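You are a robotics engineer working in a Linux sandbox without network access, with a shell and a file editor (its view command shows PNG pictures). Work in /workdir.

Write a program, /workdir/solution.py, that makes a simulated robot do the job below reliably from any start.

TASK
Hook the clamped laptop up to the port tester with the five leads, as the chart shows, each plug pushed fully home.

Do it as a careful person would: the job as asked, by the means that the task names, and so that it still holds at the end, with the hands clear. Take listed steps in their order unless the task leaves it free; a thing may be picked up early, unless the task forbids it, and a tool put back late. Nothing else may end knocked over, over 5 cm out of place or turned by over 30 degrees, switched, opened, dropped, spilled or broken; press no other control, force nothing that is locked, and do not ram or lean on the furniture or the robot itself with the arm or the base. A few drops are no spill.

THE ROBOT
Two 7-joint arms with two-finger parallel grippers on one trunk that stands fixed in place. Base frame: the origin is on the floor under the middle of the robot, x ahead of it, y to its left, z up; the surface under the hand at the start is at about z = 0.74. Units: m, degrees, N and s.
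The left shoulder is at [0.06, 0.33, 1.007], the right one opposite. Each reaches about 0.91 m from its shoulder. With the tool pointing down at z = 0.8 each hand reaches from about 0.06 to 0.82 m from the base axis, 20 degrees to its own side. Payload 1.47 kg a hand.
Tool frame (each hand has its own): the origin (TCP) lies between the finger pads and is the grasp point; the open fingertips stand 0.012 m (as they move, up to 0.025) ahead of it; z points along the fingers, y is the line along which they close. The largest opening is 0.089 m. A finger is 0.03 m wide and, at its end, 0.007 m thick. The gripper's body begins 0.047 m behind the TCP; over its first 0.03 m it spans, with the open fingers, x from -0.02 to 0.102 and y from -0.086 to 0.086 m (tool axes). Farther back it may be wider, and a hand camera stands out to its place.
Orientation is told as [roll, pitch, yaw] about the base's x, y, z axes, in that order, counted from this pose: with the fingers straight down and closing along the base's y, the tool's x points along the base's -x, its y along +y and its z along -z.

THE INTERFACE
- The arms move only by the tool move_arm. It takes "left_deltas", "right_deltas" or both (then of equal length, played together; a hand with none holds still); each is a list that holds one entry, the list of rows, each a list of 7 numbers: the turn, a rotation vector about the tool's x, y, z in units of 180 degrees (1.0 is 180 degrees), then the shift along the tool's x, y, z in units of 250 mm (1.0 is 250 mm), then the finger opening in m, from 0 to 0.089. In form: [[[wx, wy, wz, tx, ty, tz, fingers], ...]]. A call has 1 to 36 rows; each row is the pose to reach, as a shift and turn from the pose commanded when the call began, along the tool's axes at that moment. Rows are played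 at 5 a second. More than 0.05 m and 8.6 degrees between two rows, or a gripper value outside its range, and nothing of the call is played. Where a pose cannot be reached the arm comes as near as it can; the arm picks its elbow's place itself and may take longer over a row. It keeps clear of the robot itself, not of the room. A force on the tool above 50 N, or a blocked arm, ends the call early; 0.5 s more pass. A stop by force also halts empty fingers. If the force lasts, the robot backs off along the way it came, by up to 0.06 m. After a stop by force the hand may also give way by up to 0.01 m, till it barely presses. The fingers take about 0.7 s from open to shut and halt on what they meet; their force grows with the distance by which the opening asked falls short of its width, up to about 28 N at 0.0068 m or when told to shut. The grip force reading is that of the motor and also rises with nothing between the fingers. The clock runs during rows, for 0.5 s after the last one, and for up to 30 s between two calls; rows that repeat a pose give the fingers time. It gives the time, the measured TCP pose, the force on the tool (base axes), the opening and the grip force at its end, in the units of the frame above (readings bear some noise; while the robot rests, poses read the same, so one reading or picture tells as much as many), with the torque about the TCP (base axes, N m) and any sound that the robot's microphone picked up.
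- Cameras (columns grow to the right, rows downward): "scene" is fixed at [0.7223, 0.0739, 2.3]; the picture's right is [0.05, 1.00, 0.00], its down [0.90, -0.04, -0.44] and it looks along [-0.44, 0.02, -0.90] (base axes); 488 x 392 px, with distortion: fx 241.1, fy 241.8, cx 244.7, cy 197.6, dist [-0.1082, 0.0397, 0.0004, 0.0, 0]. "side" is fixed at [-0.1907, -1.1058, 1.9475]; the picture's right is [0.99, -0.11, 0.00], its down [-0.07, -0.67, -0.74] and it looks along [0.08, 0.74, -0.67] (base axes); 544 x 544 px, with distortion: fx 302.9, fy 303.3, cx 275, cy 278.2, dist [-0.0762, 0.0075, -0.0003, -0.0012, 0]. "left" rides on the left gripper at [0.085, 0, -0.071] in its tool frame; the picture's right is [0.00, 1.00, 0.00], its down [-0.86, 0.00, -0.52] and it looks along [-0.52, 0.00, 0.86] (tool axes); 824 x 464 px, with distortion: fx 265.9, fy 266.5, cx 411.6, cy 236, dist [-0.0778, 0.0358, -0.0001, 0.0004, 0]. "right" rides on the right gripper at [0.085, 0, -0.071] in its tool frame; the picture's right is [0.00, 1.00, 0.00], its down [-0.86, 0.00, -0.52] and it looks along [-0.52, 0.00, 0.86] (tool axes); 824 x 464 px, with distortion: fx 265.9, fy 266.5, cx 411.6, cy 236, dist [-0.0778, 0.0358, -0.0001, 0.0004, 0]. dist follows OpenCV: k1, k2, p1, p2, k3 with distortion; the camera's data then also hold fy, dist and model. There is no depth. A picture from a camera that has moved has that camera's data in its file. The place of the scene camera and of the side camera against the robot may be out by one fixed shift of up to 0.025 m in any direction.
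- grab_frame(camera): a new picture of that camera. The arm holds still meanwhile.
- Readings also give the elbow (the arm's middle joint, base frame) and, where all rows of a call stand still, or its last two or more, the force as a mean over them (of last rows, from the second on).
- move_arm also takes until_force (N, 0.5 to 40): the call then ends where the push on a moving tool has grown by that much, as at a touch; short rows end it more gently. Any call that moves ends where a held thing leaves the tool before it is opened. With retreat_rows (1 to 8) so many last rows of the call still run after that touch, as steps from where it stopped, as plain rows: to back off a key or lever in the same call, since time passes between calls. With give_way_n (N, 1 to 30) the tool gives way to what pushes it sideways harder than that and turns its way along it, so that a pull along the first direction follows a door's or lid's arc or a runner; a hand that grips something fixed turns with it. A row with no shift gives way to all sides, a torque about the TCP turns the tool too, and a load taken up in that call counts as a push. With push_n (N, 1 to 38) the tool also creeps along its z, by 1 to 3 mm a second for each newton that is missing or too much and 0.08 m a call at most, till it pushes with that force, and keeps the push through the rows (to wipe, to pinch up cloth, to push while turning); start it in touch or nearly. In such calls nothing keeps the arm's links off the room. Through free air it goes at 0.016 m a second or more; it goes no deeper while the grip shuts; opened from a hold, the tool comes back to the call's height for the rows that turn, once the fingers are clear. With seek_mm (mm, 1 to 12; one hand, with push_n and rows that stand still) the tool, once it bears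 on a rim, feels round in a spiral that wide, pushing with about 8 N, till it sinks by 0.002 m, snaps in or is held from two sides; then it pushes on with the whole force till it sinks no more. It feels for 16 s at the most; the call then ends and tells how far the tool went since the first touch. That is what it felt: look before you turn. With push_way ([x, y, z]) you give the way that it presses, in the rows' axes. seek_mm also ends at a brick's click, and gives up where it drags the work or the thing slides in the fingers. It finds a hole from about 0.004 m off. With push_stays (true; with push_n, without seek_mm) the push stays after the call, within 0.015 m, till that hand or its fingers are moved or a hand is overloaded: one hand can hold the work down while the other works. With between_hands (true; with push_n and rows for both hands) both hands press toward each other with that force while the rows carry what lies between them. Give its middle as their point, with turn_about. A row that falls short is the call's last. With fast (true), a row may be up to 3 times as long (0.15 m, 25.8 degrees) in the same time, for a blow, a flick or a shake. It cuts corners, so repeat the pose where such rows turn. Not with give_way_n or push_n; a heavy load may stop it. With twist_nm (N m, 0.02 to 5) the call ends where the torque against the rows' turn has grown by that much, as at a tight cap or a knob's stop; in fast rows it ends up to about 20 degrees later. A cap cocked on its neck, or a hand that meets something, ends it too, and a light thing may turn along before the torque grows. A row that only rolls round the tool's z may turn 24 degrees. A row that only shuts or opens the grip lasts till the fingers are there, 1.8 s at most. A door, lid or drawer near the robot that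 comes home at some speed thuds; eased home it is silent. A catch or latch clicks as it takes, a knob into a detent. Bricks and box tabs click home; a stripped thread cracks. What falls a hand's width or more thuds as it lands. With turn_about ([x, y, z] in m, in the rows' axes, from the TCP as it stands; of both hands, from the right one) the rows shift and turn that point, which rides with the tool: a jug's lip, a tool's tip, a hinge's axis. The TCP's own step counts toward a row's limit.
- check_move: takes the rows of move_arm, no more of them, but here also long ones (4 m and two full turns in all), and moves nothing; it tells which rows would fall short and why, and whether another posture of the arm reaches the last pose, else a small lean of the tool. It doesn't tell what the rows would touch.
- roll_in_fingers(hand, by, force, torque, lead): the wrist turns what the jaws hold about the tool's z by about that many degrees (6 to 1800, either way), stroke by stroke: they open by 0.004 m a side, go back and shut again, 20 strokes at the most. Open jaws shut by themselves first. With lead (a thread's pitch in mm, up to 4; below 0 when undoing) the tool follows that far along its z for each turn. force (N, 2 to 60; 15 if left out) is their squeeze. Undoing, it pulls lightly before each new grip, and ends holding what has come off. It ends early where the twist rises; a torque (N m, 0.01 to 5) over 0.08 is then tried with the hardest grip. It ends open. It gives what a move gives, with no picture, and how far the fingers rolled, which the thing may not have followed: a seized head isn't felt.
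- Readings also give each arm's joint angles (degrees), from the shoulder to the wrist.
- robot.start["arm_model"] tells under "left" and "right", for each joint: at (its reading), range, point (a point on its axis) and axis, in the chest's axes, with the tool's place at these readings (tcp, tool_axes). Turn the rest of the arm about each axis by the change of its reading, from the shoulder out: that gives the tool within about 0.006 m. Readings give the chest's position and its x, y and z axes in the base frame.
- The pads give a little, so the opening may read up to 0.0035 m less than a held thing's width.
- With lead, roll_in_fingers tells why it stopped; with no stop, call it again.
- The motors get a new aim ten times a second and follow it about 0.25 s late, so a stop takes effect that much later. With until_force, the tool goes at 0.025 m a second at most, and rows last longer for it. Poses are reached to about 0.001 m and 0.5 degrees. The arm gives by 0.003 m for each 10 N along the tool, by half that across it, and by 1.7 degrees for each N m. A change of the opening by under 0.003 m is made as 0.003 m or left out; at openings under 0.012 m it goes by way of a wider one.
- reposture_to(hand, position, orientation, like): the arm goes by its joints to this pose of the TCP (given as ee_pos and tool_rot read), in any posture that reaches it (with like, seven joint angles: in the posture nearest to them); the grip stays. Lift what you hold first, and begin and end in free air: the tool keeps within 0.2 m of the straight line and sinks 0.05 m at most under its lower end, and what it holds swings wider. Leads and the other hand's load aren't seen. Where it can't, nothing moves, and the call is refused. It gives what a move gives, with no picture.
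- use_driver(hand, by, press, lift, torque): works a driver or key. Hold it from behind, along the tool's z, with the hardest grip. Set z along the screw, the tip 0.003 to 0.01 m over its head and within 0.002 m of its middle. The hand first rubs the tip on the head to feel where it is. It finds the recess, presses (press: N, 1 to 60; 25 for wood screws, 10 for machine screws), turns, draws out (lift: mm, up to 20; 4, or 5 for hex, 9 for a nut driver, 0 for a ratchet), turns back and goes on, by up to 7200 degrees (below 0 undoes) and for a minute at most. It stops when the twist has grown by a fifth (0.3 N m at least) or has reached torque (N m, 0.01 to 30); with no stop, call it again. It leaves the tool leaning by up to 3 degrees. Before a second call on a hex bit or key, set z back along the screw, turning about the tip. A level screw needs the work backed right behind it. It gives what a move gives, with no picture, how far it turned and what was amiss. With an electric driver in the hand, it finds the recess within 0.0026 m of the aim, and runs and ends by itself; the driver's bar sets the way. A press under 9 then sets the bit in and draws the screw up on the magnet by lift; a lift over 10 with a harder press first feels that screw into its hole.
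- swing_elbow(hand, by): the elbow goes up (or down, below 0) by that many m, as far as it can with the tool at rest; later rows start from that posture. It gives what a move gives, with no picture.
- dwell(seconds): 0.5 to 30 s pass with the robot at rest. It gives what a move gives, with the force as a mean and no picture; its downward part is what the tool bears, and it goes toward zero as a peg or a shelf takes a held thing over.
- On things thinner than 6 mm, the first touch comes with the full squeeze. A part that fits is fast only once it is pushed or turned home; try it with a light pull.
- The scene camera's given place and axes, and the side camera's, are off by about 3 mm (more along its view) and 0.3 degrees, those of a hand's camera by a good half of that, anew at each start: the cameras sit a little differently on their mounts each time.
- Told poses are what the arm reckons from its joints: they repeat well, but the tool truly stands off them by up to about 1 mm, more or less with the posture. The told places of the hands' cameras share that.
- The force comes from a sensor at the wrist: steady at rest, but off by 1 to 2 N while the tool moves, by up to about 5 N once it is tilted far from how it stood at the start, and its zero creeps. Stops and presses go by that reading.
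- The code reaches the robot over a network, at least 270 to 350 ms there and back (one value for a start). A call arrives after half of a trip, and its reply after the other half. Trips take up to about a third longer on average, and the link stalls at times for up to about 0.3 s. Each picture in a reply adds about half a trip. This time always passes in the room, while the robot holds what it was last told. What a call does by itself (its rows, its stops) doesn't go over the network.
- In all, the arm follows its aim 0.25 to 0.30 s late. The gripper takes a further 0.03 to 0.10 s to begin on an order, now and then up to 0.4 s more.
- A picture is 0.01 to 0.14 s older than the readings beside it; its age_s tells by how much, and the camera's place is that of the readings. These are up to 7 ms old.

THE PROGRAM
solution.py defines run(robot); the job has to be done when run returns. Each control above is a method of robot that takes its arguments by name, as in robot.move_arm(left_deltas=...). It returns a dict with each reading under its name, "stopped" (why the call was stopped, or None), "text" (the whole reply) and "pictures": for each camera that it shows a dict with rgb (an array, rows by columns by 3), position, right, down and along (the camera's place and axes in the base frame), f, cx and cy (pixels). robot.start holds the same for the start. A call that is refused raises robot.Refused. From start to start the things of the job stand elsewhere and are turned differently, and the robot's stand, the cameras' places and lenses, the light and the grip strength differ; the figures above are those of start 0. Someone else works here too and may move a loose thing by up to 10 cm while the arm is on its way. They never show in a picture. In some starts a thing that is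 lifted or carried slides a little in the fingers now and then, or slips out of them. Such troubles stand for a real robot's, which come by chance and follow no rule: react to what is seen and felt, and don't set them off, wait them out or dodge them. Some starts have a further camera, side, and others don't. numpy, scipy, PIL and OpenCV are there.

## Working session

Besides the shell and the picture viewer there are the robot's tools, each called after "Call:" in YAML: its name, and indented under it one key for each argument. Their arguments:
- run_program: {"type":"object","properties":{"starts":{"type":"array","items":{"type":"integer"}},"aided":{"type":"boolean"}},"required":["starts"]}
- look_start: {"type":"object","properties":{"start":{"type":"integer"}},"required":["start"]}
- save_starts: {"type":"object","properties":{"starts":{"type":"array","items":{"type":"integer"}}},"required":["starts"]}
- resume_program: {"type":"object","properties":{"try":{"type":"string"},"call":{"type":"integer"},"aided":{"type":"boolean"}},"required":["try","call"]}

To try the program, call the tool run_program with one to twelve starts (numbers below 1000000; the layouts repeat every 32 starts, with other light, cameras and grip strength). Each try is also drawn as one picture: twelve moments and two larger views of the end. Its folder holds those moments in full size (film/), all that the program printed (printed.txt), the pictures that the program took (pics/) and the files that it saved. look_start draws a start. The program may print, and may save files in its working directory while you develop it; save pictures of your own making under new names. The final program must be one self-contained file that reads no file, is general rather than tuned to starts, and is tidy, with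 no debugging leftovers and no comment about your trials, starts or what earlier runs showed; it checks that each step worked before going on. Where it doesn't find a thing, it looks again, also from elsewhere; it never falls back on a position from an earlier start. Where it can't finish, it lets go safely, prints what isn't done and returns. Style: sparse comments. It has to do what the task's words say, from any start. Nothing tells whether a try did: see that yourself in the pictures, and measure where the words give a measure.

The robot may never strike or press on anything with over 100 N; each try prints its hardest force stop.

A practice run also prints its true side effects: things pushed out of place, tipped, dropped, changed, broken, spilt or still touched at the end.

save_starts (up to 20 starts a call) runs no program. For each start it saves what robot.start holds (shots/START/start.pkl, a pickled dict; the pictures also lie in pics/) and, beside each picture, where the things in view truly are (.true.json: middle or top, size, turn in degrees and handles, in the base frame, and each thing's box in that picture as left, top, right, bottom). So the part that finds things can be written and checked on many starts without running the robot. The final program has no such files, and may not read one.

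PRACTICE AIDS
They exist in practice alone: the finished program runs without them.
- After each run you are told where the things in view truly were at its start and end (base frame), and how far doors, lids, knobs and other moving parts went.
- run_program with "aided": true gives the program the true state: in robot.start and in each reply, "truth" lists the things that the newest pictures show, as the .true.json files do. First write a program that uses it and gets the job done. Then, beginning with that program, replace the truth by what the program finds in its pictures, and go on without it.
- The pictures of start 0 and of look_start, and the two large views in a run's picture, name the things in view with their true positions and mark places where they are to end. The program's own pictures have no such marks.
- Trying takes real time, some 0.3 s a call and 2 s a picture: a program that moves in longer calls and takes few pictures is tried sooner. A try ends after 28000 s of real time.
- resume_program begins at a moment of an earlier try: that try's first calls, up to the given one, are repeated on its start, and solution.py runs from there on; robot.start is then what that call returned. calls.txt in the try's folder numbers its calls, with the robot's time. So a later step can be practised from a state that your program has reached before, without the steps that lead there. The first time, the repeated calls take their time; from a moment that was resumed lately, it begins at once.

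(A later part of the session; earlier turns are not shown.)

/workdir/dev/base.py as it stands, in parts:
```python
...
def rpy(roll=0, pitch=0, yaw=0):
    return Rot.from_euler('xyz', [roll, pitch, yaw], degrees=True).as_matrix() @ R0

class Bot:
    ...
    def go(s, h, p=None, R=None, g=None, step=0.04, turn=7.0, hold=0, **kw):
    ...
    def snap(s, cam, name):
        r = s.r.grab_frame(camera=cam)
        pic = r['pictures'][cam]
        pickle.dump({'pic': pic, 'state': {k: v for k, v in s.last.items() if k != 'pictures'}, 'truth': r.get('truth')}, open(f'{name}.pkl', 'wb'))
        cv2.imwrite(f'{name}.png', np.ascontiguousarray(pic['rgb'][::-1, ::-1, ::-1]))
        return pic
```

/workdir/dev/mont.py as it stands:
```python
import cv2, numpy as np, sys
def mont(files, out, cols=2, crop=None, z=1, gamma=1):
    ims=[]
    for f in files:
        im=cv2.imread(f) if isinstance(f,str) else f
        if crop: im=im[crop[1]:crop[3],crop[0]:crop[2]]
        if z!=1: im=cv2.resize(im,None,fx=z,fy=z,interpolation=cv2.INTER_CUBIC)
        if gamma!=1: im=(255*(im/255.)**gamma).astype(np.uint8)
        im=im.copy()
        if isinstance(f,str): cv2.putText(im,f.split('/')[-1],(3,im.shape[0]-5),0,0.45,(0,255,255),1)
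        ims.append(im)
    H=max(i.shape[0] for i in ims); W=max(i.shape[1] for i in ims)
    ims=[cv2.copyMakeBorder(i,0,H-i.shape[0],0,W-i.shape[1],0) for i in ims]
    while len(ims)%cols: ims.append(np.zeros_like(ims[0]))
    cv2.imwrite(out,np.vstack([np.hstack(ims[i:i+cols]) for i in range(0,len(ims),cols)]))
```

View /workdir/v/a.png

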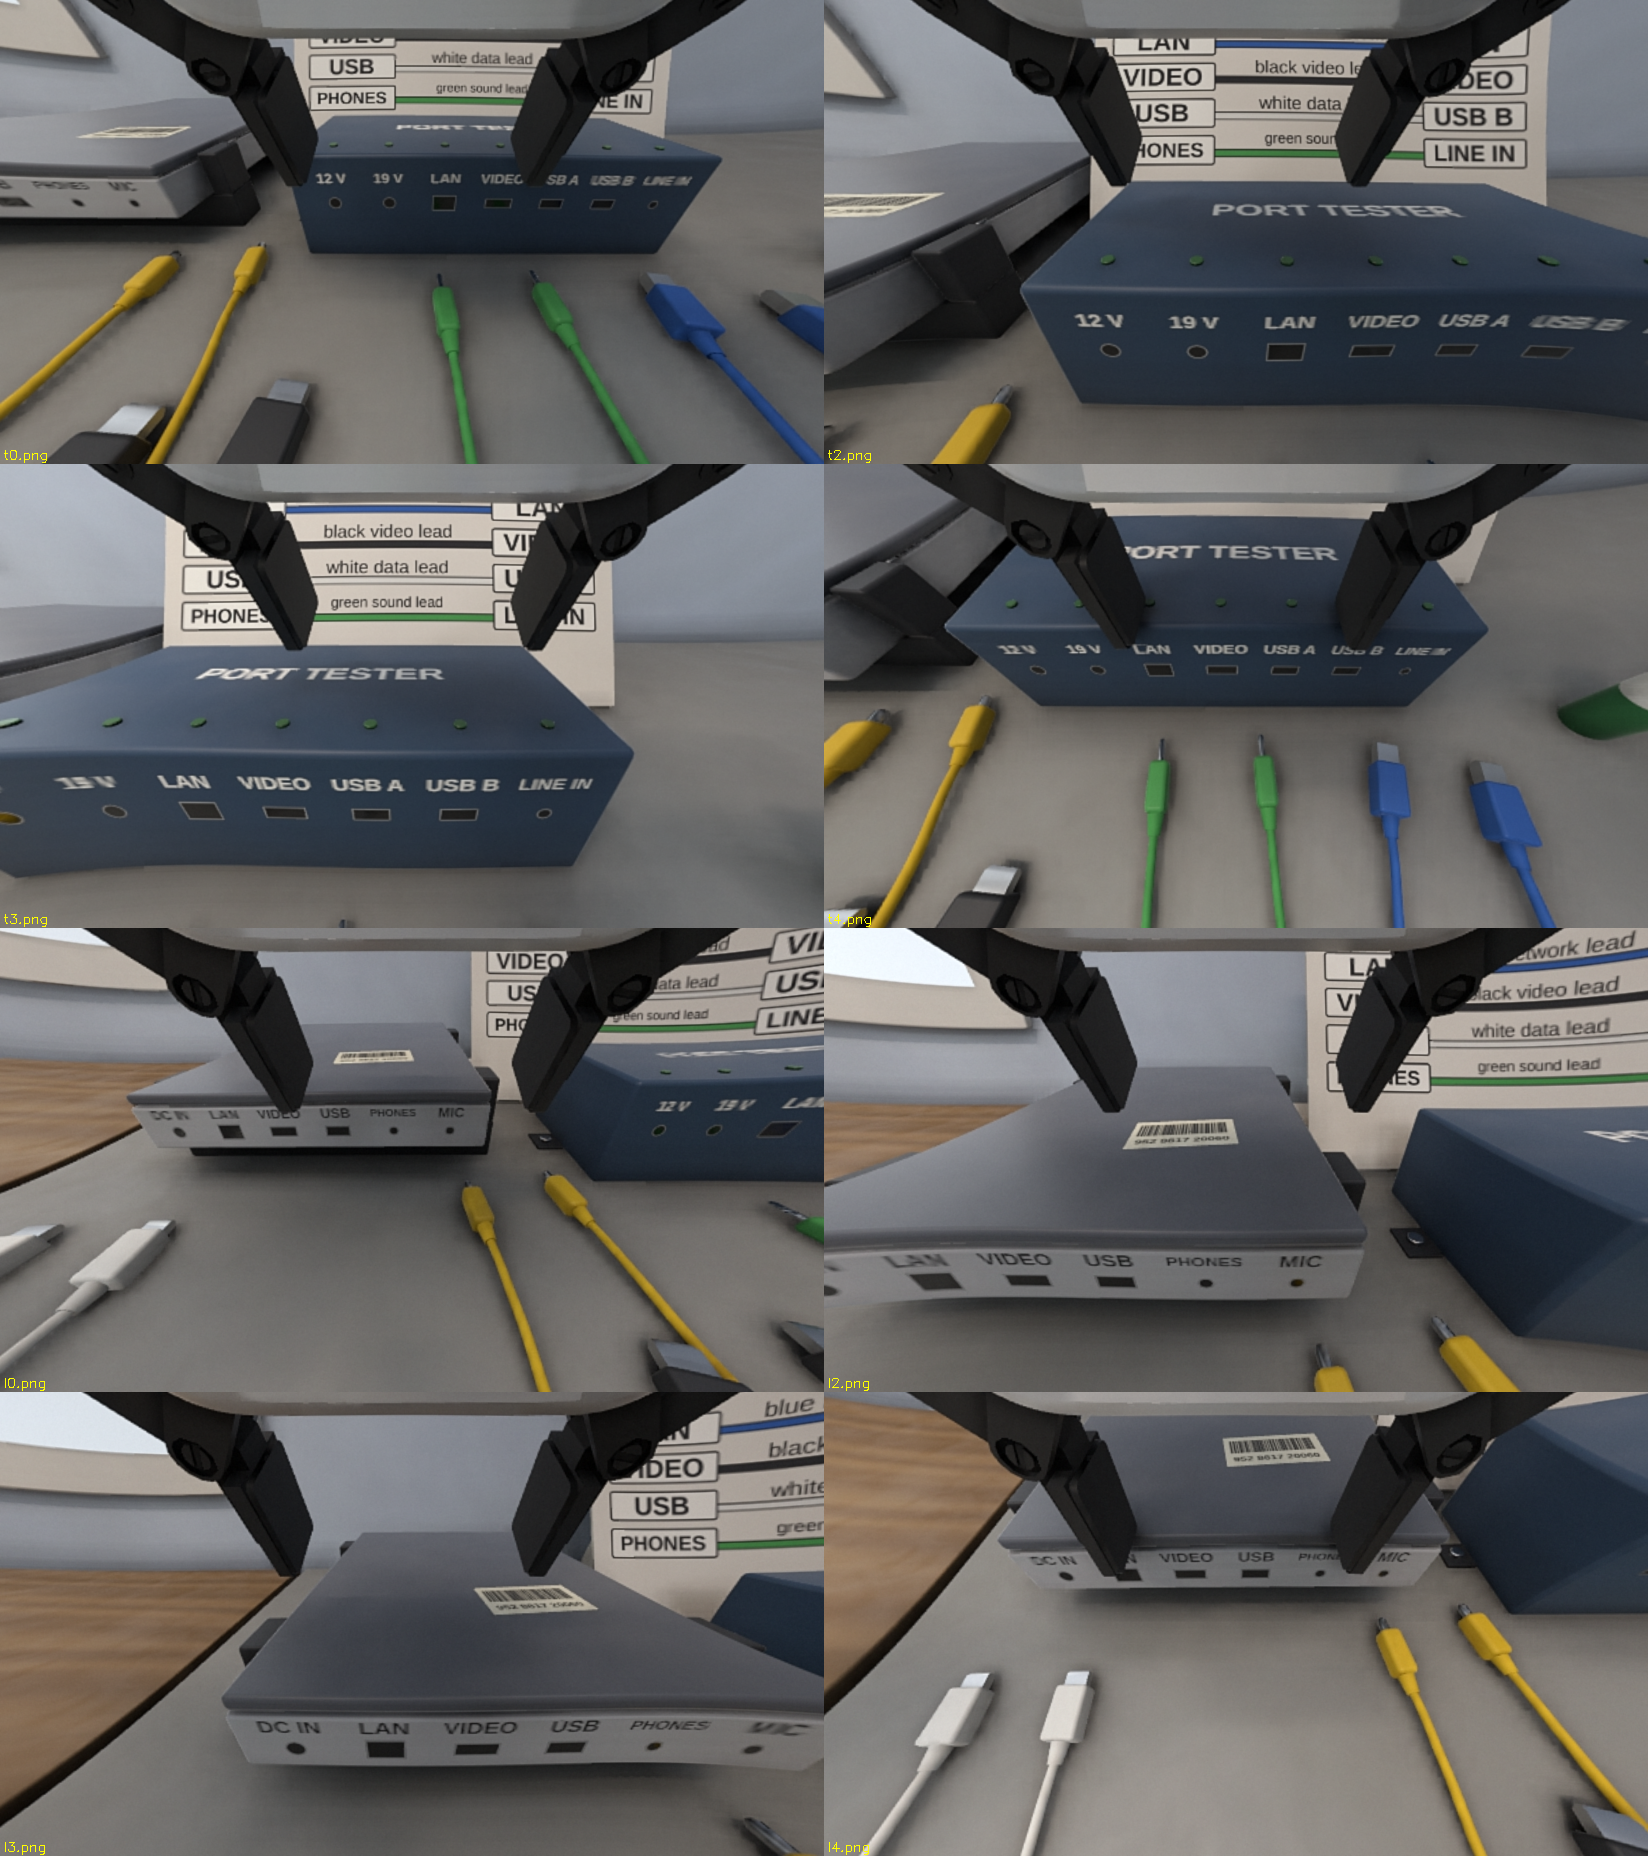

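View /workdir/v/b.png

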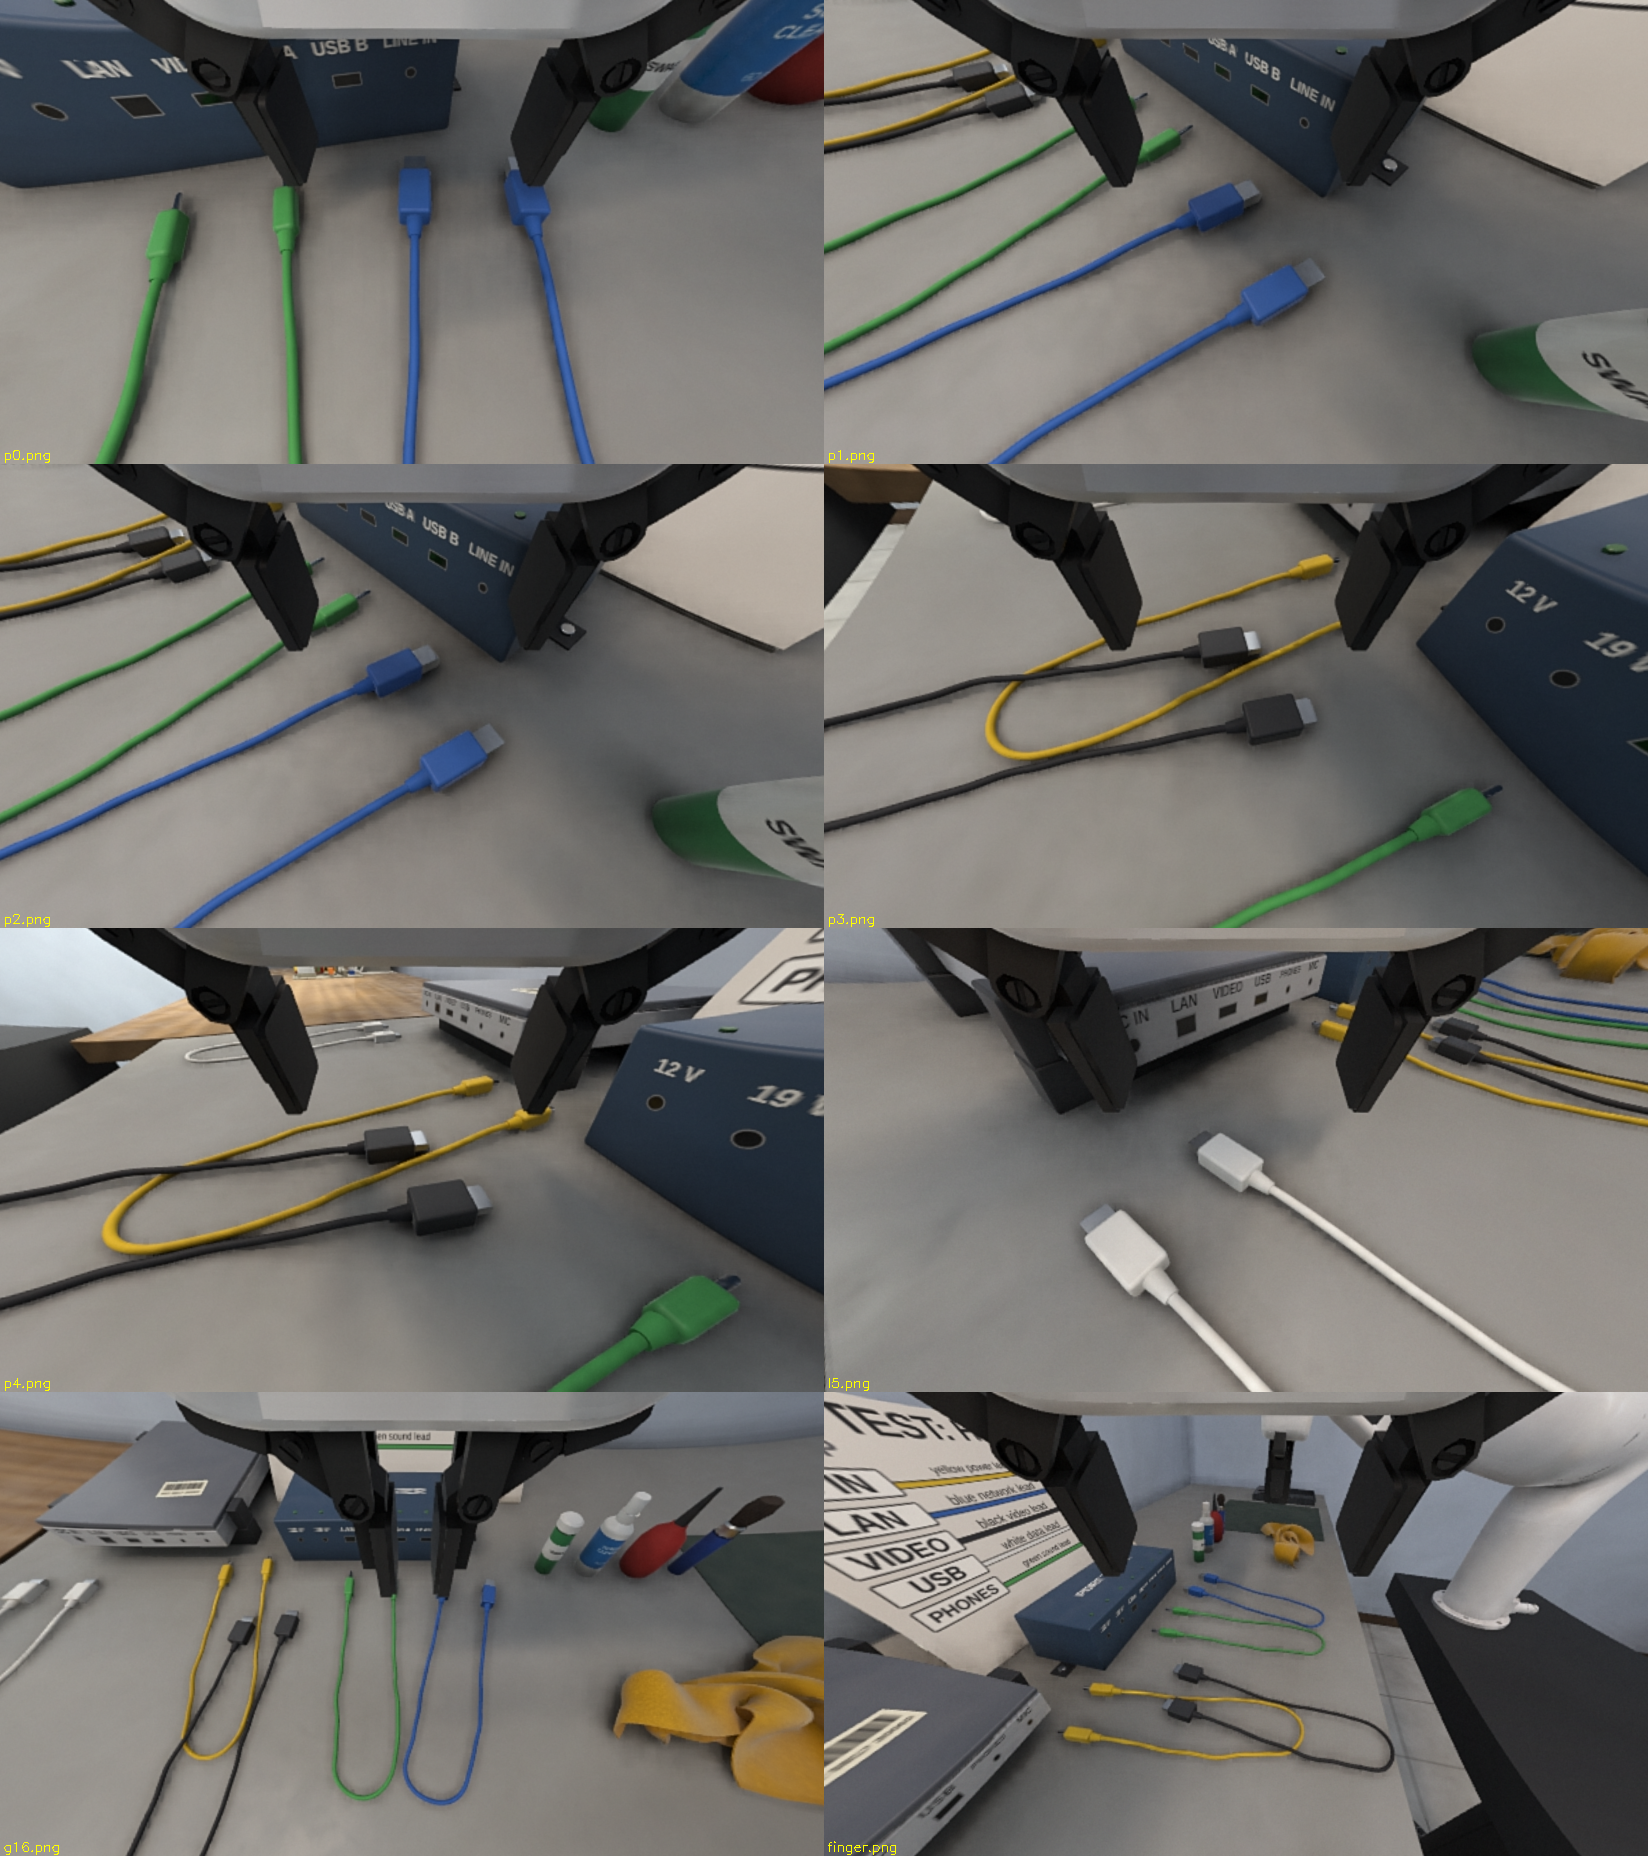

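```bash
cd /workdir; cat > dev/vis.py <<'EOF'
import numpy as np, cv2, pickle
from scipy.optimize import least_squares
def load(f): return pickle.load(open(f,'rb'))
def axes(p):
    A=np.array([p['right'],p['down'],p['along']],float)
    u,_,vt=np.linalg.svd(A); return u@vt
def proj(p,P):
    q=(np.asarray(P,float)-p['position'])@axes(p).T
    z=np.maximum(q[...,2],1e-4)
    x,y=q[...,0]/z,q[...,1]/z
    k1,k2,p1,p2,k3=p['dist']; r=x*x+y*y
    s=1+r*(k1+r*(k2+r*k3))
    return np.stack([p['f']*(x*s+2*p1*x*y+p2*(r+2*x*x))+p['cx'],p['fy']*(y*s+p1*(r+2*y*y)+2*p2*x*y)+p['cy']],-1)
def ray(p,uv):
    uv=np.asarray(uv,float)
    K=np.array([[p['f'],0,p['cx']],[0,p['fy'],p['cy']],[0,0,1]])
    n=cv2.undistortPointsIter(uv.reshape(-1,1,2),K,np.array(p['dist'],float),None,None,(3,40,1e-9)).reshape(uv.shape)
    d=np.concatenate([n,np.ones(n.shape[:-1]+(1,))],-1)@axes(p)
    return d/np.linalg.norm(d,axis=-1,keepdims=True)
def flip(uv): return np.array([823,463])-np.asarray(uv,float)
def tri(ps,uvs):
    A=np.zeros((3,3));b=np.zeros(3)
    for p,uv in zip(ps,uvs):
        d=ray(p,uv);M=np.eye(3)-np.outer(d,d);A+=M;b+=M@p['position']
    P=np.linalg.solve(A,b)
    return P,[np.round(proj(p,P)-uv,1) for p,uv in zip(ps,uvs)]
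def rect(p,o,u,v,w,h,res):
    a,b=np.meshgrid((np.arange(w)-(w-1)/2)*res,(np.arange(h)-(h-1)/2)*res)
    P=np.asarray(o)+a[...,None]*np.asarray(u)+b[...,None]*np.asarray(v)
    m=proj(p,P).astype(np.float32)
    return cv2.remap(p['rgb'],m[...,0],m[...,1],cv2.INTER_CUBIC)
EOF
python -c "
import sys; sys.path.insert(0,'dev')
from vis import *
np.set_printoptions(precision=4,suppress=True)
d='runs/003_start0/'
P={n:load(d+n+'.pkl')['pic'] for n in 't0 t2 t3 t4 l0 l2 l3 l4'.split()}
def T(name,**k): print(name,*tri([P[n] for n in k],[flip(v) for v in k.values()]))
T('12V',t0=(335,203),t2=(286,351),t4=(214,206))
T('19V',t0=(389,203),t2=(373,352),t3=(114,348),t4=(274,206))
T('LAN',t0=(444,203),t2=(462,352),t3=(201,347),t4=(335,206))
T('VID',t0=(498,203),t2=(547,351),t3=(286,349),t4=(398,206))
T('UA',t0=(551,204),t2=(632,350),t3=(371,351),t4=(460,207))
T('UB',t0=(602,204),t3=(458,351),t4=(522,207))
T('LINE',t0=(653,205),t3=(544,350),t4=(581,207))
T('topleft',t2=(197,290),t4=(121,162))
T('topright',t0=(721,158),t3=(633,289),t4=(663,165))
T('botright',t0=(657,253),t3=(573,402),t4=(583,243))
T('DC',l0=(180,204),l3=(296,357),l4=(242,184))
T('LAN',l0=(232,203),l2=(112,354),l3=(385,358))
T('VID',l0=(284,203),l2=(205,353),l3=(477,358),l4=(367,182))
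T('USB',l0=(338,203),l2=(292,354),l3=(566,356),l4=(431,182))
T('PH',l0=(394,203),l2=(382,355),l3=(654,354),l4=(496,182))
T('MIC',l0=(450,203),l2=(473,355),l4=(559,182))
T('topleft',l0=(129,171),l3=(223,304),l4=(176,151))
"
```

```text
12V [ 0.6332 -0.0537  0.7813] [array([0.4, 0.3]), array([-0.2, -0.3]), array([-0.4, -0.1])]
19V [ 0.6336 -0.0864  0.7808] [array([0.4, 0.2]), array([-0.2, -0.6]), array([ 0.2, -0.2]), array([-0.3,  0.3])]
LAN [ 0.6334 -0.1195  0.7812] [array([0.4, 0.3]), array([-0. , -0.7]), array([ 0.2, -0.5]), array([-0.5,  0.5])]
VID [ 0.6338 -0.1525  0.7806] [array([ 0.5, -0.3]), array([-0.9, -0.2]), array([ 0.3, -0.2]), array([-0.2,  0.5])]
UA [ 0.6334 -0.1853  0.7807] [array([0.7, 0.1]), array([-0.7, -0.9]), array([ 0. , -0.7]), array([-0.5,  0.8])]
UB [ 0.633  -0.2181  0.7811] [array([-0.1,  0.1]), array([-0.4, -0.8]), array([0.4, 0.5])]
LINE [ 0.6334 -0.2515  0.7805] [array([0.2, 0.3]), array([-1. , -0.5]), array([0.5, 0. ])]
topleft [ 0.6335 -0.0314  0.8116] [array([-0.3,  1.6]), array([-0.4, -1.2])]
topright [ 0.6356 -0.2756  0.8094] [array([-0. ,  0.1]), array([-0.4,  0.7]), array([ 0.6, -0.6])]
botright [ 0.634  -0.2756  0.741 ] [array([0.3, 0.1]), array([-0.7, -1.5]), array([-0. ,  0.7])]
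DC [0.6314 0.2431 0.7824] [array([0.9, 0.1]), array([-0.6,  2.5]), array([-0.8, -1.5])]
LAN [0.6311 0.2101 0.7822] [array([ 1.3, -1.1]), array([-0.8,  1.3]), array([-1.6,  1. ])]
VID [0.6313 0.1769 0.7822] [array([ 0.3, -0.4]), array([-0.3,  1.9]), array([-1.,  2.]), array([ 0.2, -2.1])]
USB [0.6313 0.1441 0.7822] [array([ 0.4, -0.1]), array([-0.4,  1.1]), array([-0.3,  1.6]), array([ 0.1, -1.7])]
PH [0.6314 0.111  0.7821] [array([0.5, 0.2]), array([-1.,  1.]), array([-0.3,  0.9]), array([ 0.5, -1.5])]
MIC [0.6314 0.0779 0.7822] [array([0.4, 0.5]), array([-1. ,  1.5]), array([ 0.5, -1.5])]
topleft [0.637  0.2677 0.8015] [array([0.4, 0.1]), array([ 0.6, -0. ]), array([-0.9, -0. ])]
```

```bash
cd /workdir; cat > /tmp/a.py <<'EOF'
import sys; sys.path.insert(0,'dev')
from vis import *
from mont import mont
d='runs/003_start0/'
items=[('p0',(0.582,-0.24),-12,0.754),('p2',(0.582,-0.24),-12,0.754),('p2',(0.57,-0.297),-12,0.754),('t4',(0.588,-0.173),3,0.751),('p3',(0.586,-0.115),3,0.751),('p3',(0.523,-0.047),-7,0.752),('p4',(0.523,-0.047),-7,0.752),('l5',(0.573,0.24),2,0.751),('l4',(0.573,0.24),2,0.751),('l4',(0.607,0.062),6,0.752),('t4',(0.617,0.005),9,0.752),('p3',(0.607,0.062),6,0.752)]
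ims=[]
for n,c,a,z in items:
    p=load(d+n+'.pkl')['pic']; a=np.radians(a)
    im=rect(p,[*c,z],[np.cos(a),np.sin(a),0],[np.sin(a),-np.cos(a),0],561,321,0.000125)[...,::-1].copy()
    for k in range(-35,36,5):
        cv2.line(im,(280+k*8,0),(280+k*8,16 if k%10==0 else 8),(0,0,255),1); cv2.line(im,(280+k*8,320),(280+k*8,320-(16 if k%10==0 else 8)),(0,0,255),1)
        cv2.line(im,(0,160+k*8),(16 if k%10==0 else 8,160+k*8),(0,0,255),1)
    ims.append(im)
mont(ims,'v/a.png',3)
EOF
python /tmp/a.py
```

```text
(no output)
```

View /workdir/v/a.png

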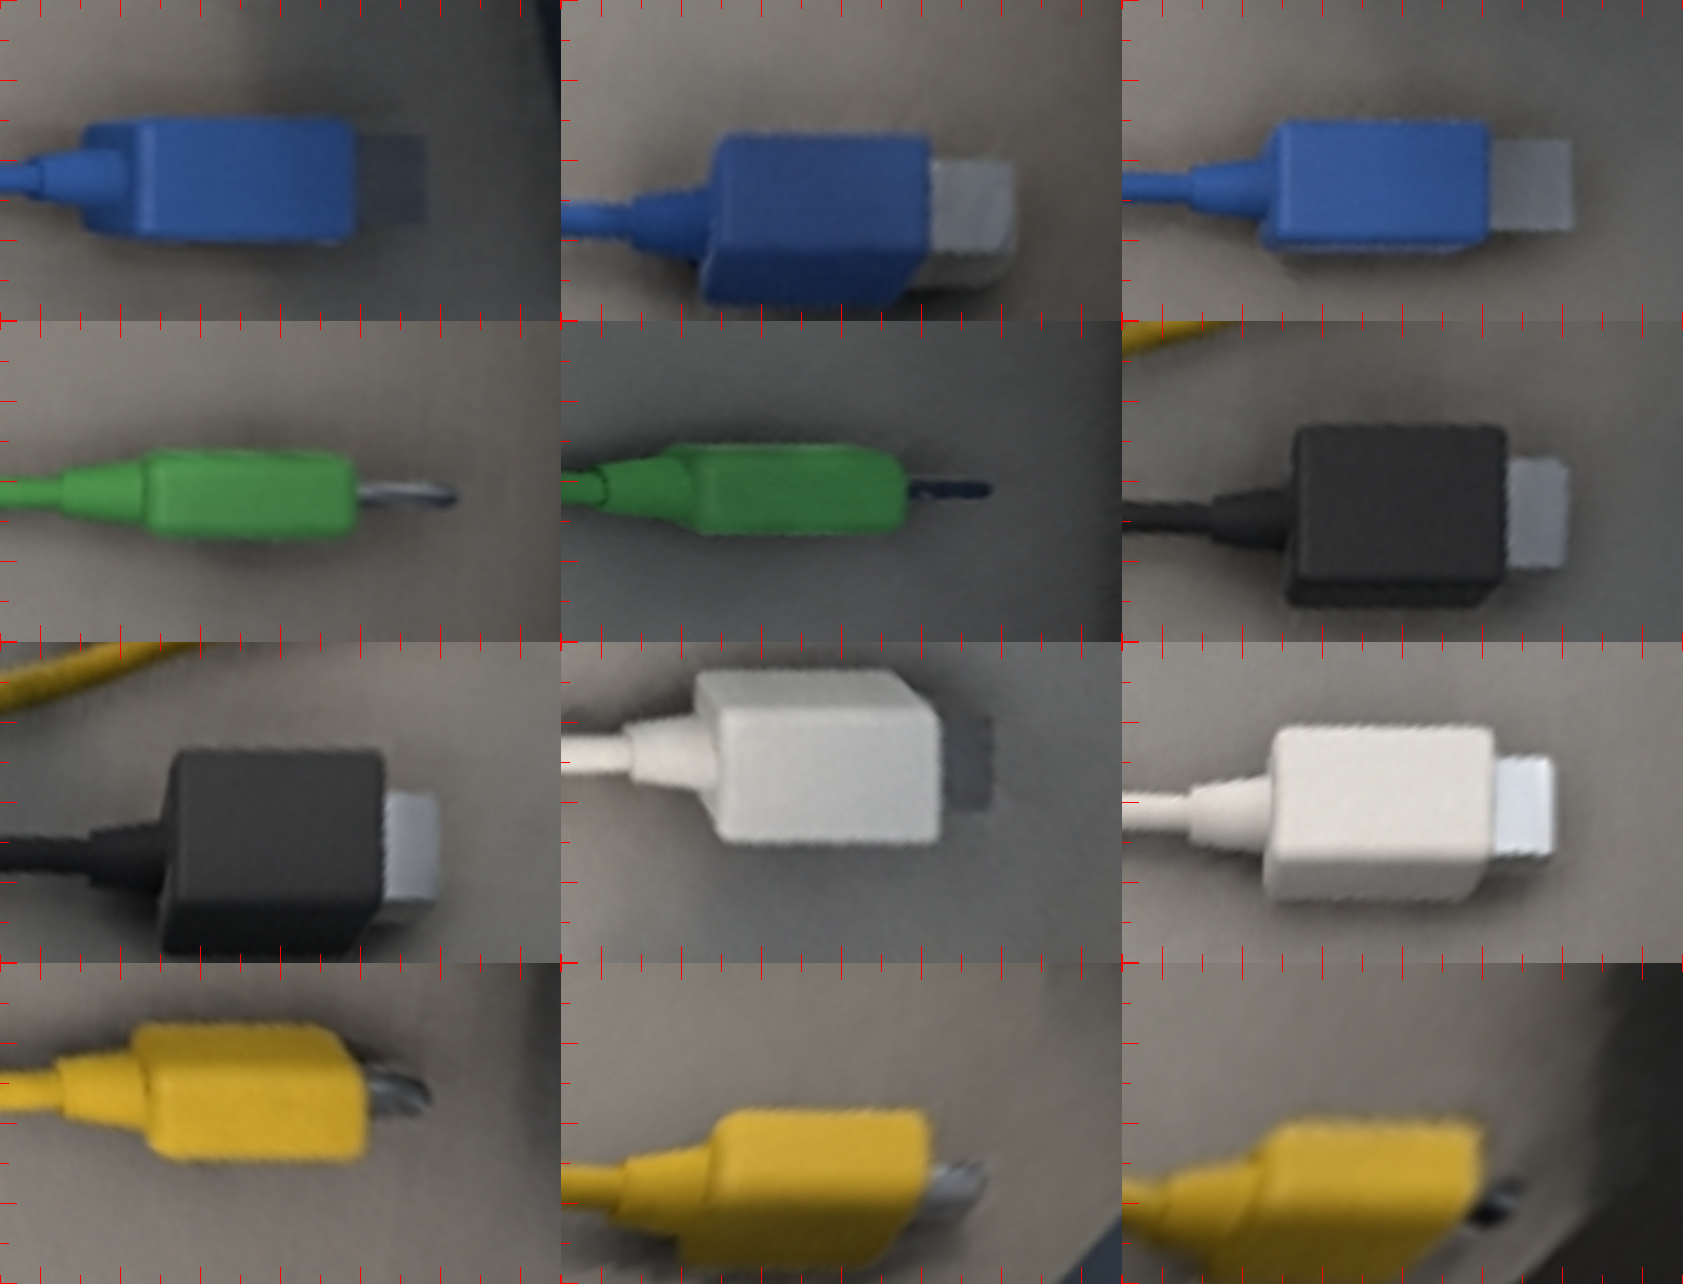

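```bash
cd /workdir; cat dev/base.py > solution.py; cat >> solution.py <<'EOF'

def show(tag, r, h):
    print(tag, r['clock'], r[h+'_ee_pos'], r[h+'_tool_rot'], 'F', r[h+'_force'], 'M', r[h+'_moment'], r[h+'_opening'], r[h+'_grasp_force'], r['stopped'])
    std = ('clock','left_','right_','chest','left joints','right joints')
    for l in r['text'].split('\n'):
        if not l.startswith(std): print('    |', l)

def run(robot):
    b = Bot(robot)
    b.go('left', [0.50, 0.15, 0.90], rpy())
    b.go('right', [0.45, -0.35, 0.95], rpy())
    for g in (0.05,0.035,0.025,0.016,0.010):
        b.go('left', [0.52, 0.15, 0.772], rpy(), g=g, hold=3)
        r=b.go('left', [0.52, 0.15, 0.75], rpy(), step=0.002, until_force=3)
        show(f'touch {g}', r, 'left')
        show('dwell', robot.dwell(seconds=0.5), 'left')
    b.go('left', [0.52, 0.15, 0.9], rpy(), g=0.089)
    b.go('right', [0.50, -0.1, 0.9], rpy(), g=0.016)
    b.go('left', [0.50, 0.02, 0.85], rpy(0,-35,-90))
    b.snap('left','finger')
    b.go('left', [0.50, 0.25, 0.95], rpy())
    h='right'
    a=np.radians(-12); u=np.array([np.cos(a),np.sin(a),0])
    c=np.array([0.582,-0.24,0.747])+u*(0.0255-0.013-0.018)
    R=rpy(0,0,-12)
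    b.go(h, c+[0,0,0.06], R, g=0.032, hold=1)
    b.go(h, [c[0],c[1],0.775], R, hold=1)
    r=b.go(h, [c[0],c[1],0.755], R, step=0.002, until_force=3); show('down', r, h)
    b.snap(h,'pre')
    z=r['right_ee_pos'][2]
    r=b.go(h, [c[0],c[1],z+0.002], R); show('up', r, h)
    r=b.go(h, g=0, hold=5); show('grip', r, h)
    b.snap(h,'grip')
    dz=r['right_ee_pos'][2]-0.747
    r=b.go(h, [c[0],c[1],0.82], R); show('lift', r, h)
    b.snap(h,'lift')
    r=b.go(h, [0.6335-0.031-0.005,-0.1195,0.782+dz], rpy(), hold=1); show('front', r, h)
    r=b.go(h, [0.6335-0.031-0.003,-0.1195,0.782+dz], rpy(), hold=1); show('front', r, h)
    b.snap(h,'front')
    b.go('left', [0.58, 0.03, 0.80], rpy(0,-15,-80))
    b.snap('left','side')
    for k in range(3):
        r=b.go(h, [0.6335-0.017,-0.1195,0.782+dz], rpy(), step=0.002, until_force=6); show('push', r, h)
        b.snap(h,f'push{k}')
        b.snap('left',f'side{k}')
EOF
```

```text
(no output)
```

Call:
run_program:
  starts: [0]

```text
start 0: the program ran to its end; ended at 72 s after 45 calls; force stops 0; side effects: network lead a is still touched; picture: runs/004_start0/film.png
truly, at the start (base frame, m): power lead middle [0.479, 0.014, 0.743]; power plug middle [0.607, 0.062, 0.746], turned -84.0 degrees; power plug middle [0.617, 0.005, 0.746], turned -81.0 degrees; network lead middle [0.443, -0.24, 0.743]; network plug middle [0.582, -0.24, 0.747], turned -102.0 degrees; network plug middle [0.57, -0.297, 0.747], turned -102.0 degrees; video lead middle [0.385, -0.005, 0.744]; video plug middle [0.514, 0.007, 0.746], turned -97.0 degrees; video plug middle [0.523, -0.047, 0.746], turned -97.0 degrees; data lead middle [0.438, 0.265, 0.743]; data plug middle [0.571, 0.298, 0.745], turned -88.0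 degrees; data plug middle [0.573, 0.24, 0.745], turned -88.0 degrees; sound lead middle [0.45, -0.151, 0.743]; sound plug middle [0.586, -0.115, 0.745], turned -87.0 degrees; sound plug middle [0.588, -0.173, 0.745], turned -87.0 degrees
truly, at the end (base frame, m): power lead middle [0.479, 0.014, 0.743]; power plug middle [0.607, 0.062, 0.746], turned -84.0 degrees; power plug middle [0.617, 0.005, 0.746], turned -81.0 degrees; network lead middle [0.466, -0.185, 0.753]; network plug middle [0.616, -0.117, 0.782], turned -90.0 degrees; network plug middle [0.57, -0.297, 0.747], turned -105.0 degrees; video lead middle [0.385, -0.005, 0.744]; video plug middle [0.514, 0.007, 0.746], turned -97.0 degrees; video plug middle [0.523, -0.047, 0.746], turned -97.0 degrees; data lead middle [0.438, 0.265, 0.743]; data plug middle [0.573, 0.24, 0.745], turned -88.0 degrees; sound lead middle [0.45, -0.151, 0.743]; sound plug middle [0.586, -0.115, 0.745], turned -87.0 degrees; sound plug middle [0.588, -0.173, 0.745], turned -87.0 degrees; hookup chart middle [0.869, -0.175, 0.873], turned -90.0 degrees; swab tube middle [0.625, -0.387, 0.784], turned -90.0 degrees
ool changed by as much as was asked; the commanded pose now lies on the row's line, as far along as the tool got
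dwell 31.2 [0.5197, 0.1498, 0.7659] [0.0, 0.2, -0.2] F [-0.1, 0.2, 0.0] M [-0.02, -0.03, 0.0] 0.0101 0.1 None
down 49.6 [0.5765, -0.2384, 0.7651] [0.2, 0.0, -12.0] F [0.0, -0.3, -0.1] M [0.04, 0.0, 0.0] 0.0316 0.1 stopped in row 7 (right hand): the force on the tool changed by as much as was asked; the commanded pose now lies on the row's line, as far along as the tool got
    | stopped in row 7 (right hand): the force on the tool changed by as much as was asked; the commanded pose now lies on the row's line, as far along as the tool got
up 51.3 [0.576, -0.2396, 0.767] [-0.3, -0.1, -12.0] F [0.0, -0.2, -0.1] M [0.02, 0.0, -0.01] 0.0316 0.1 None
grip 53.7 [0.5761, -0.2395, 0.7669] [-0.3, -0.1, -12.0] F [0.0, -0.1, -0.1] M [0.02, 0.01, -0.01] 0.016 28.4 None
lift 55.4 [0.576, -0.2389, 0.8197] [0.1, 0.0, -12.0] F [-0.1, -0.1, -0.4] M [0.03, -0.02, 0.0] 0.016 28.1 None
front 58.6 [0.5991, -0.1201, 0.8018] [0.0, 0.1, -0.2] F [0.1, 0.0, -0.2] M [0.0, 0.0, 0.0] 0.016 28.0 None
front 59.8 [0.5991, -0.1201, 0.8017] [0.0, 0.1, 0.3] F [0.1, -0.1, -0.1] M [0.01, 0.0, 0.0] 0.016 28.4 None
push 66.0 [0.6092, -0.118, 0.8023] [0.2, 0.0, 0.2] F [2.8, 1.9, -2.1] M [0.04, 0.0, 0.06] 0.016 27.5 stopped in row 8 (right hand): the force on the tool changed by as much as was asked; the commanded pose now lies on the row's line, as far along as the tool got
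    | stopped in row 8 (right hand): the force on the tool changed by as much as was asked; the commanded pose now lies on the row's line, as far along as the tool got
push 68.6 [0.61, -0.118, 0.8023] [0.2, 0.3, 0.4] F [2.1, 2.1, -1.7] M [0.03, 0.02, 0.06] 0.016 27.9 stopped in row 4 (right hand): the force on the tool changed by as much as was asked; the commanded pose now lies on the row's line, as far along as the tool got
    | stopped in row 4 (right hand): the force on the tool changed by as much as was asked; the commanded pose now lies on the row's line, as far along as the tool got
push 71.2 [0.61, -0.1177, 0.8022] [-0.1, 0.0, 0.0] F [0.3, 2.5, -0.8] M [0.06, -0.03, 0.07] 0.016 28.4 stopped in row 4 (right hand): the force on the tool changed by as much as was asked; the commanded pose now lies on the row's line, as far along as the tool got
    | stopped in row 4 (right hand): the force on the tool changed by as much as was asked; the commanded pose now lies on the row's line, as far along as the tool got
```

```bash
cd /workdir; cat runs/004*/printed.txt; python -c "
import sys; sys.path.insert(0,'dev')
from mont import *
d='runs/004_start0/'
mont([d+n+'.png' for n in 'finger pre grip lift front side push2 side2'.split()],'v/a.png')
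"
```

```text
touch 0.05 9.7 [0.5199, 0.1503, 0.7635] [0.0, -0.1, 0.1] F [0.3, 0.1, 0.6] M [-0.01, 0.0, 0.0] 0.0501 0.1 stopped in row 7 (left hand): the force on the tool changed by as much as was asked; the commanded pose now lies on the row's line, as far along as the tool got
    | stopped in row 7 (left hand): the force on the tool changed by as much as was asked; the commanded pose now lies on the row's line, as far along as the tool got
dwell 11.0 [0.5199, 0.1503, 0.7635] [0.0, -0.1, 0.1] F [0.3, 0.1, 0.2] M [0.0, 0.02, 0.0] 0.0501 0.1 None
touch 0.035 15.4 [0.52, 0.1498, 0.7654] [0.0, 0.2, -0.2] F [-0.1, 0.1, 0.4] M [-0.01, -0.03, -0.01] 0.0347 0.0 stopped in row 5 (left hand): the force on the tool changed by as much as was asked; the commanded pose now lies on the row's line, as far along as the tool got
    | stopped in row 5 (left hand): the force on the tool changed by as much as was asked; the commanded pose now lies on the row's line, as far along as the tool got
dwell 16.7 [0.5201, 0.1497, 0.7654] [0.0, 0.2, -0.2] F [0.0, 0.0, 0.3] M [-0.01, -0.02, -0.01] 0.0347 0.1 None
touch 0.025 20.3 [0.5202, 0.1504, 0.766] [0.0, 0.2, -0.2] F [-0.1, 0.3, 0.5] M [-0.03, -0.01, -0.01] 0.0244 0.0 stopped in row 5 (left hand): the force on the tool changed by as much as was asked; the commanded pose now lies on the row's line, as far along as the tool got
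    | stopped in row 5 (left hand): the force on the tool changed by as much as was asked; the commanded pose now lies on the row's line, as far along as the tool got
dwell 21.6 [0.5203, 0.1503, 0.766] [0.0, 0.2, -0.2] F [0.1, 0.0, 0.1] M [0.0, 0.02, 0.0] 0.0249 0.1 None
touch 0.016 25.1 [0.5197, 0.1502, 0.766] [0.0, -0.3, 0.3] F [0.3, 0.0, 0.4] M [0.0, 0.01, -0.01] 0.0157 0.1 stopped in row 5 (left hand): the force on the tool changed by as much as was asked; the commanded pose now lies on the row's line, as far along as the tool got
    | stopped in row 5 (left hand): the force on the tool changed by as much as was asked; the commanded pose now lies on the row's line, as far along as the tool got
dwell 26.3 [0.5196, 0.1502, 0.766] [0.0, -0.3, 0.3] F [0.2, -0.1, 0.4] M [0.02, 0.02, -0.01] 0.0157 0.1 None
touch 0.01 29.9 [0.5206, 0.1501, 0.766] [0.0, 0.2, -0.2] F [-0.3, 0.3, 0.5] M [-0.03, -0.01, 0.0] 0.0101 0.1 stopped in row 5 (left hand): the force on the tool changed by as much as was asked; the commanded pose now lies on the row's line, as far along as the tool got
    | stopped in row 5 (left hand): the force on the tool changed by as much as was asked; the commanded pose now lies on the row's line, as far along as the tool got
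dwell 31.2 [0.5197, 0.1498, 0.7659] [0.0, 0.2, -0.2] F [-0.1, 0.2, 0.0] M [-0.02, -0.03, 0.0] 0.0101 0.1 None
down 49.6 [0.5765, -0.2384, 0.7651] [0.2, 0.0, -12.0] F [0.0, -0.3, -0.1] M [0.04, 0.0, 0.0] 0.0316 0.1 stopped in row 7 (right hand): the force on the tool changed by as much as was asked; the commanded pose now lies on the row's line, as far along as the tool got
    | stopped in row 7 (right hand): the force on the tool changed by as much as was asked; the commanded pose now lies on the row's line, as far along as the tool got
up 51.3 [0.576, -0.2396, 0.767] [-0.3, -0.1, -12.0] F [0.0, -0.2, -0.1] M [0.02, 0.0, -0.01] 0.0316 0.1 None
grip 53.7 [0.5761, -0.2395, 0.7669] [-0.3, -0.1, -12.0] F [0.0, -0.1, -0.1] M [0.02, 0.01, -0.01] 0.016 28.4 None
lift 55.4 [0.576, -0.2389, 0.8197] [0.1, 0.0, -12.0] F [-0.1, -0.1, -0.4] M [0.03, -0.02, 0.0] 0.016 28.1 None
front 58.6 [0.5991, -0.1201, 0.8018] [0.0, 0.1, -0.2] F [0.1, 0.0, -0.2] M [0.0, 0.0, 0.0] 0.016 28.0 None
front 59.8 [0.5991, -0.1201, 0.8017] [0.0, 0.1, 0.3] F [0.1, -0.1, -0.1] M [0.01, 0.0, 0.0] 0.016 28.4 None
push 66.0 [0.6092, -0.118, 0.8023] [0.2, 0.0, 0.2] F [2.8, 1.9, -2.1] M [0.04, 0.0, 0.06] 0.016 27.5 stopped in row 8 (right hand): the force on the tool changed by as much as was asked; the commanded pose now lies on the row's line, as far along as the tool got
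    | stopped in row 8 (right hand): the force on the tool changed by as much as was asked; the commanded pose now lies on the row's line, as far along as the tool got
push 68.6 [0.61, -0.118, 0.8023] [0.2, 0.3, 0.4] F [2.1, 2.1, -1.7] M [0.03, 0.02, 0.06] 0.016 27.9 stopped in row 4 (right hand): the force on the tool changed by as much as was asked; the commanded pose now lies on the row's line, as far along as the tool got
    | stopped in row 4 (right hand): the force on the tool changed by as much as was asked; the commanded pose now lies on the row's line, as far along as the tool got
push 71.2 [0.61, -0.1177, 0.8022] [-0.1, 0.0, 0.0] F [0.3, 2.5, -0.8] M [0.06, -0.03, 0.07] 0.016 28.4 stopped in row 4 (right hand): the force on the tool changed by as much as was asked; the commanded pose now lies on the row's line, as far along as the tool got
    | stopped in row 4 (right hand): the force on the tool changed by as much as was asked; the commanded pose now lies on the row's line, as far along as the tool got
```

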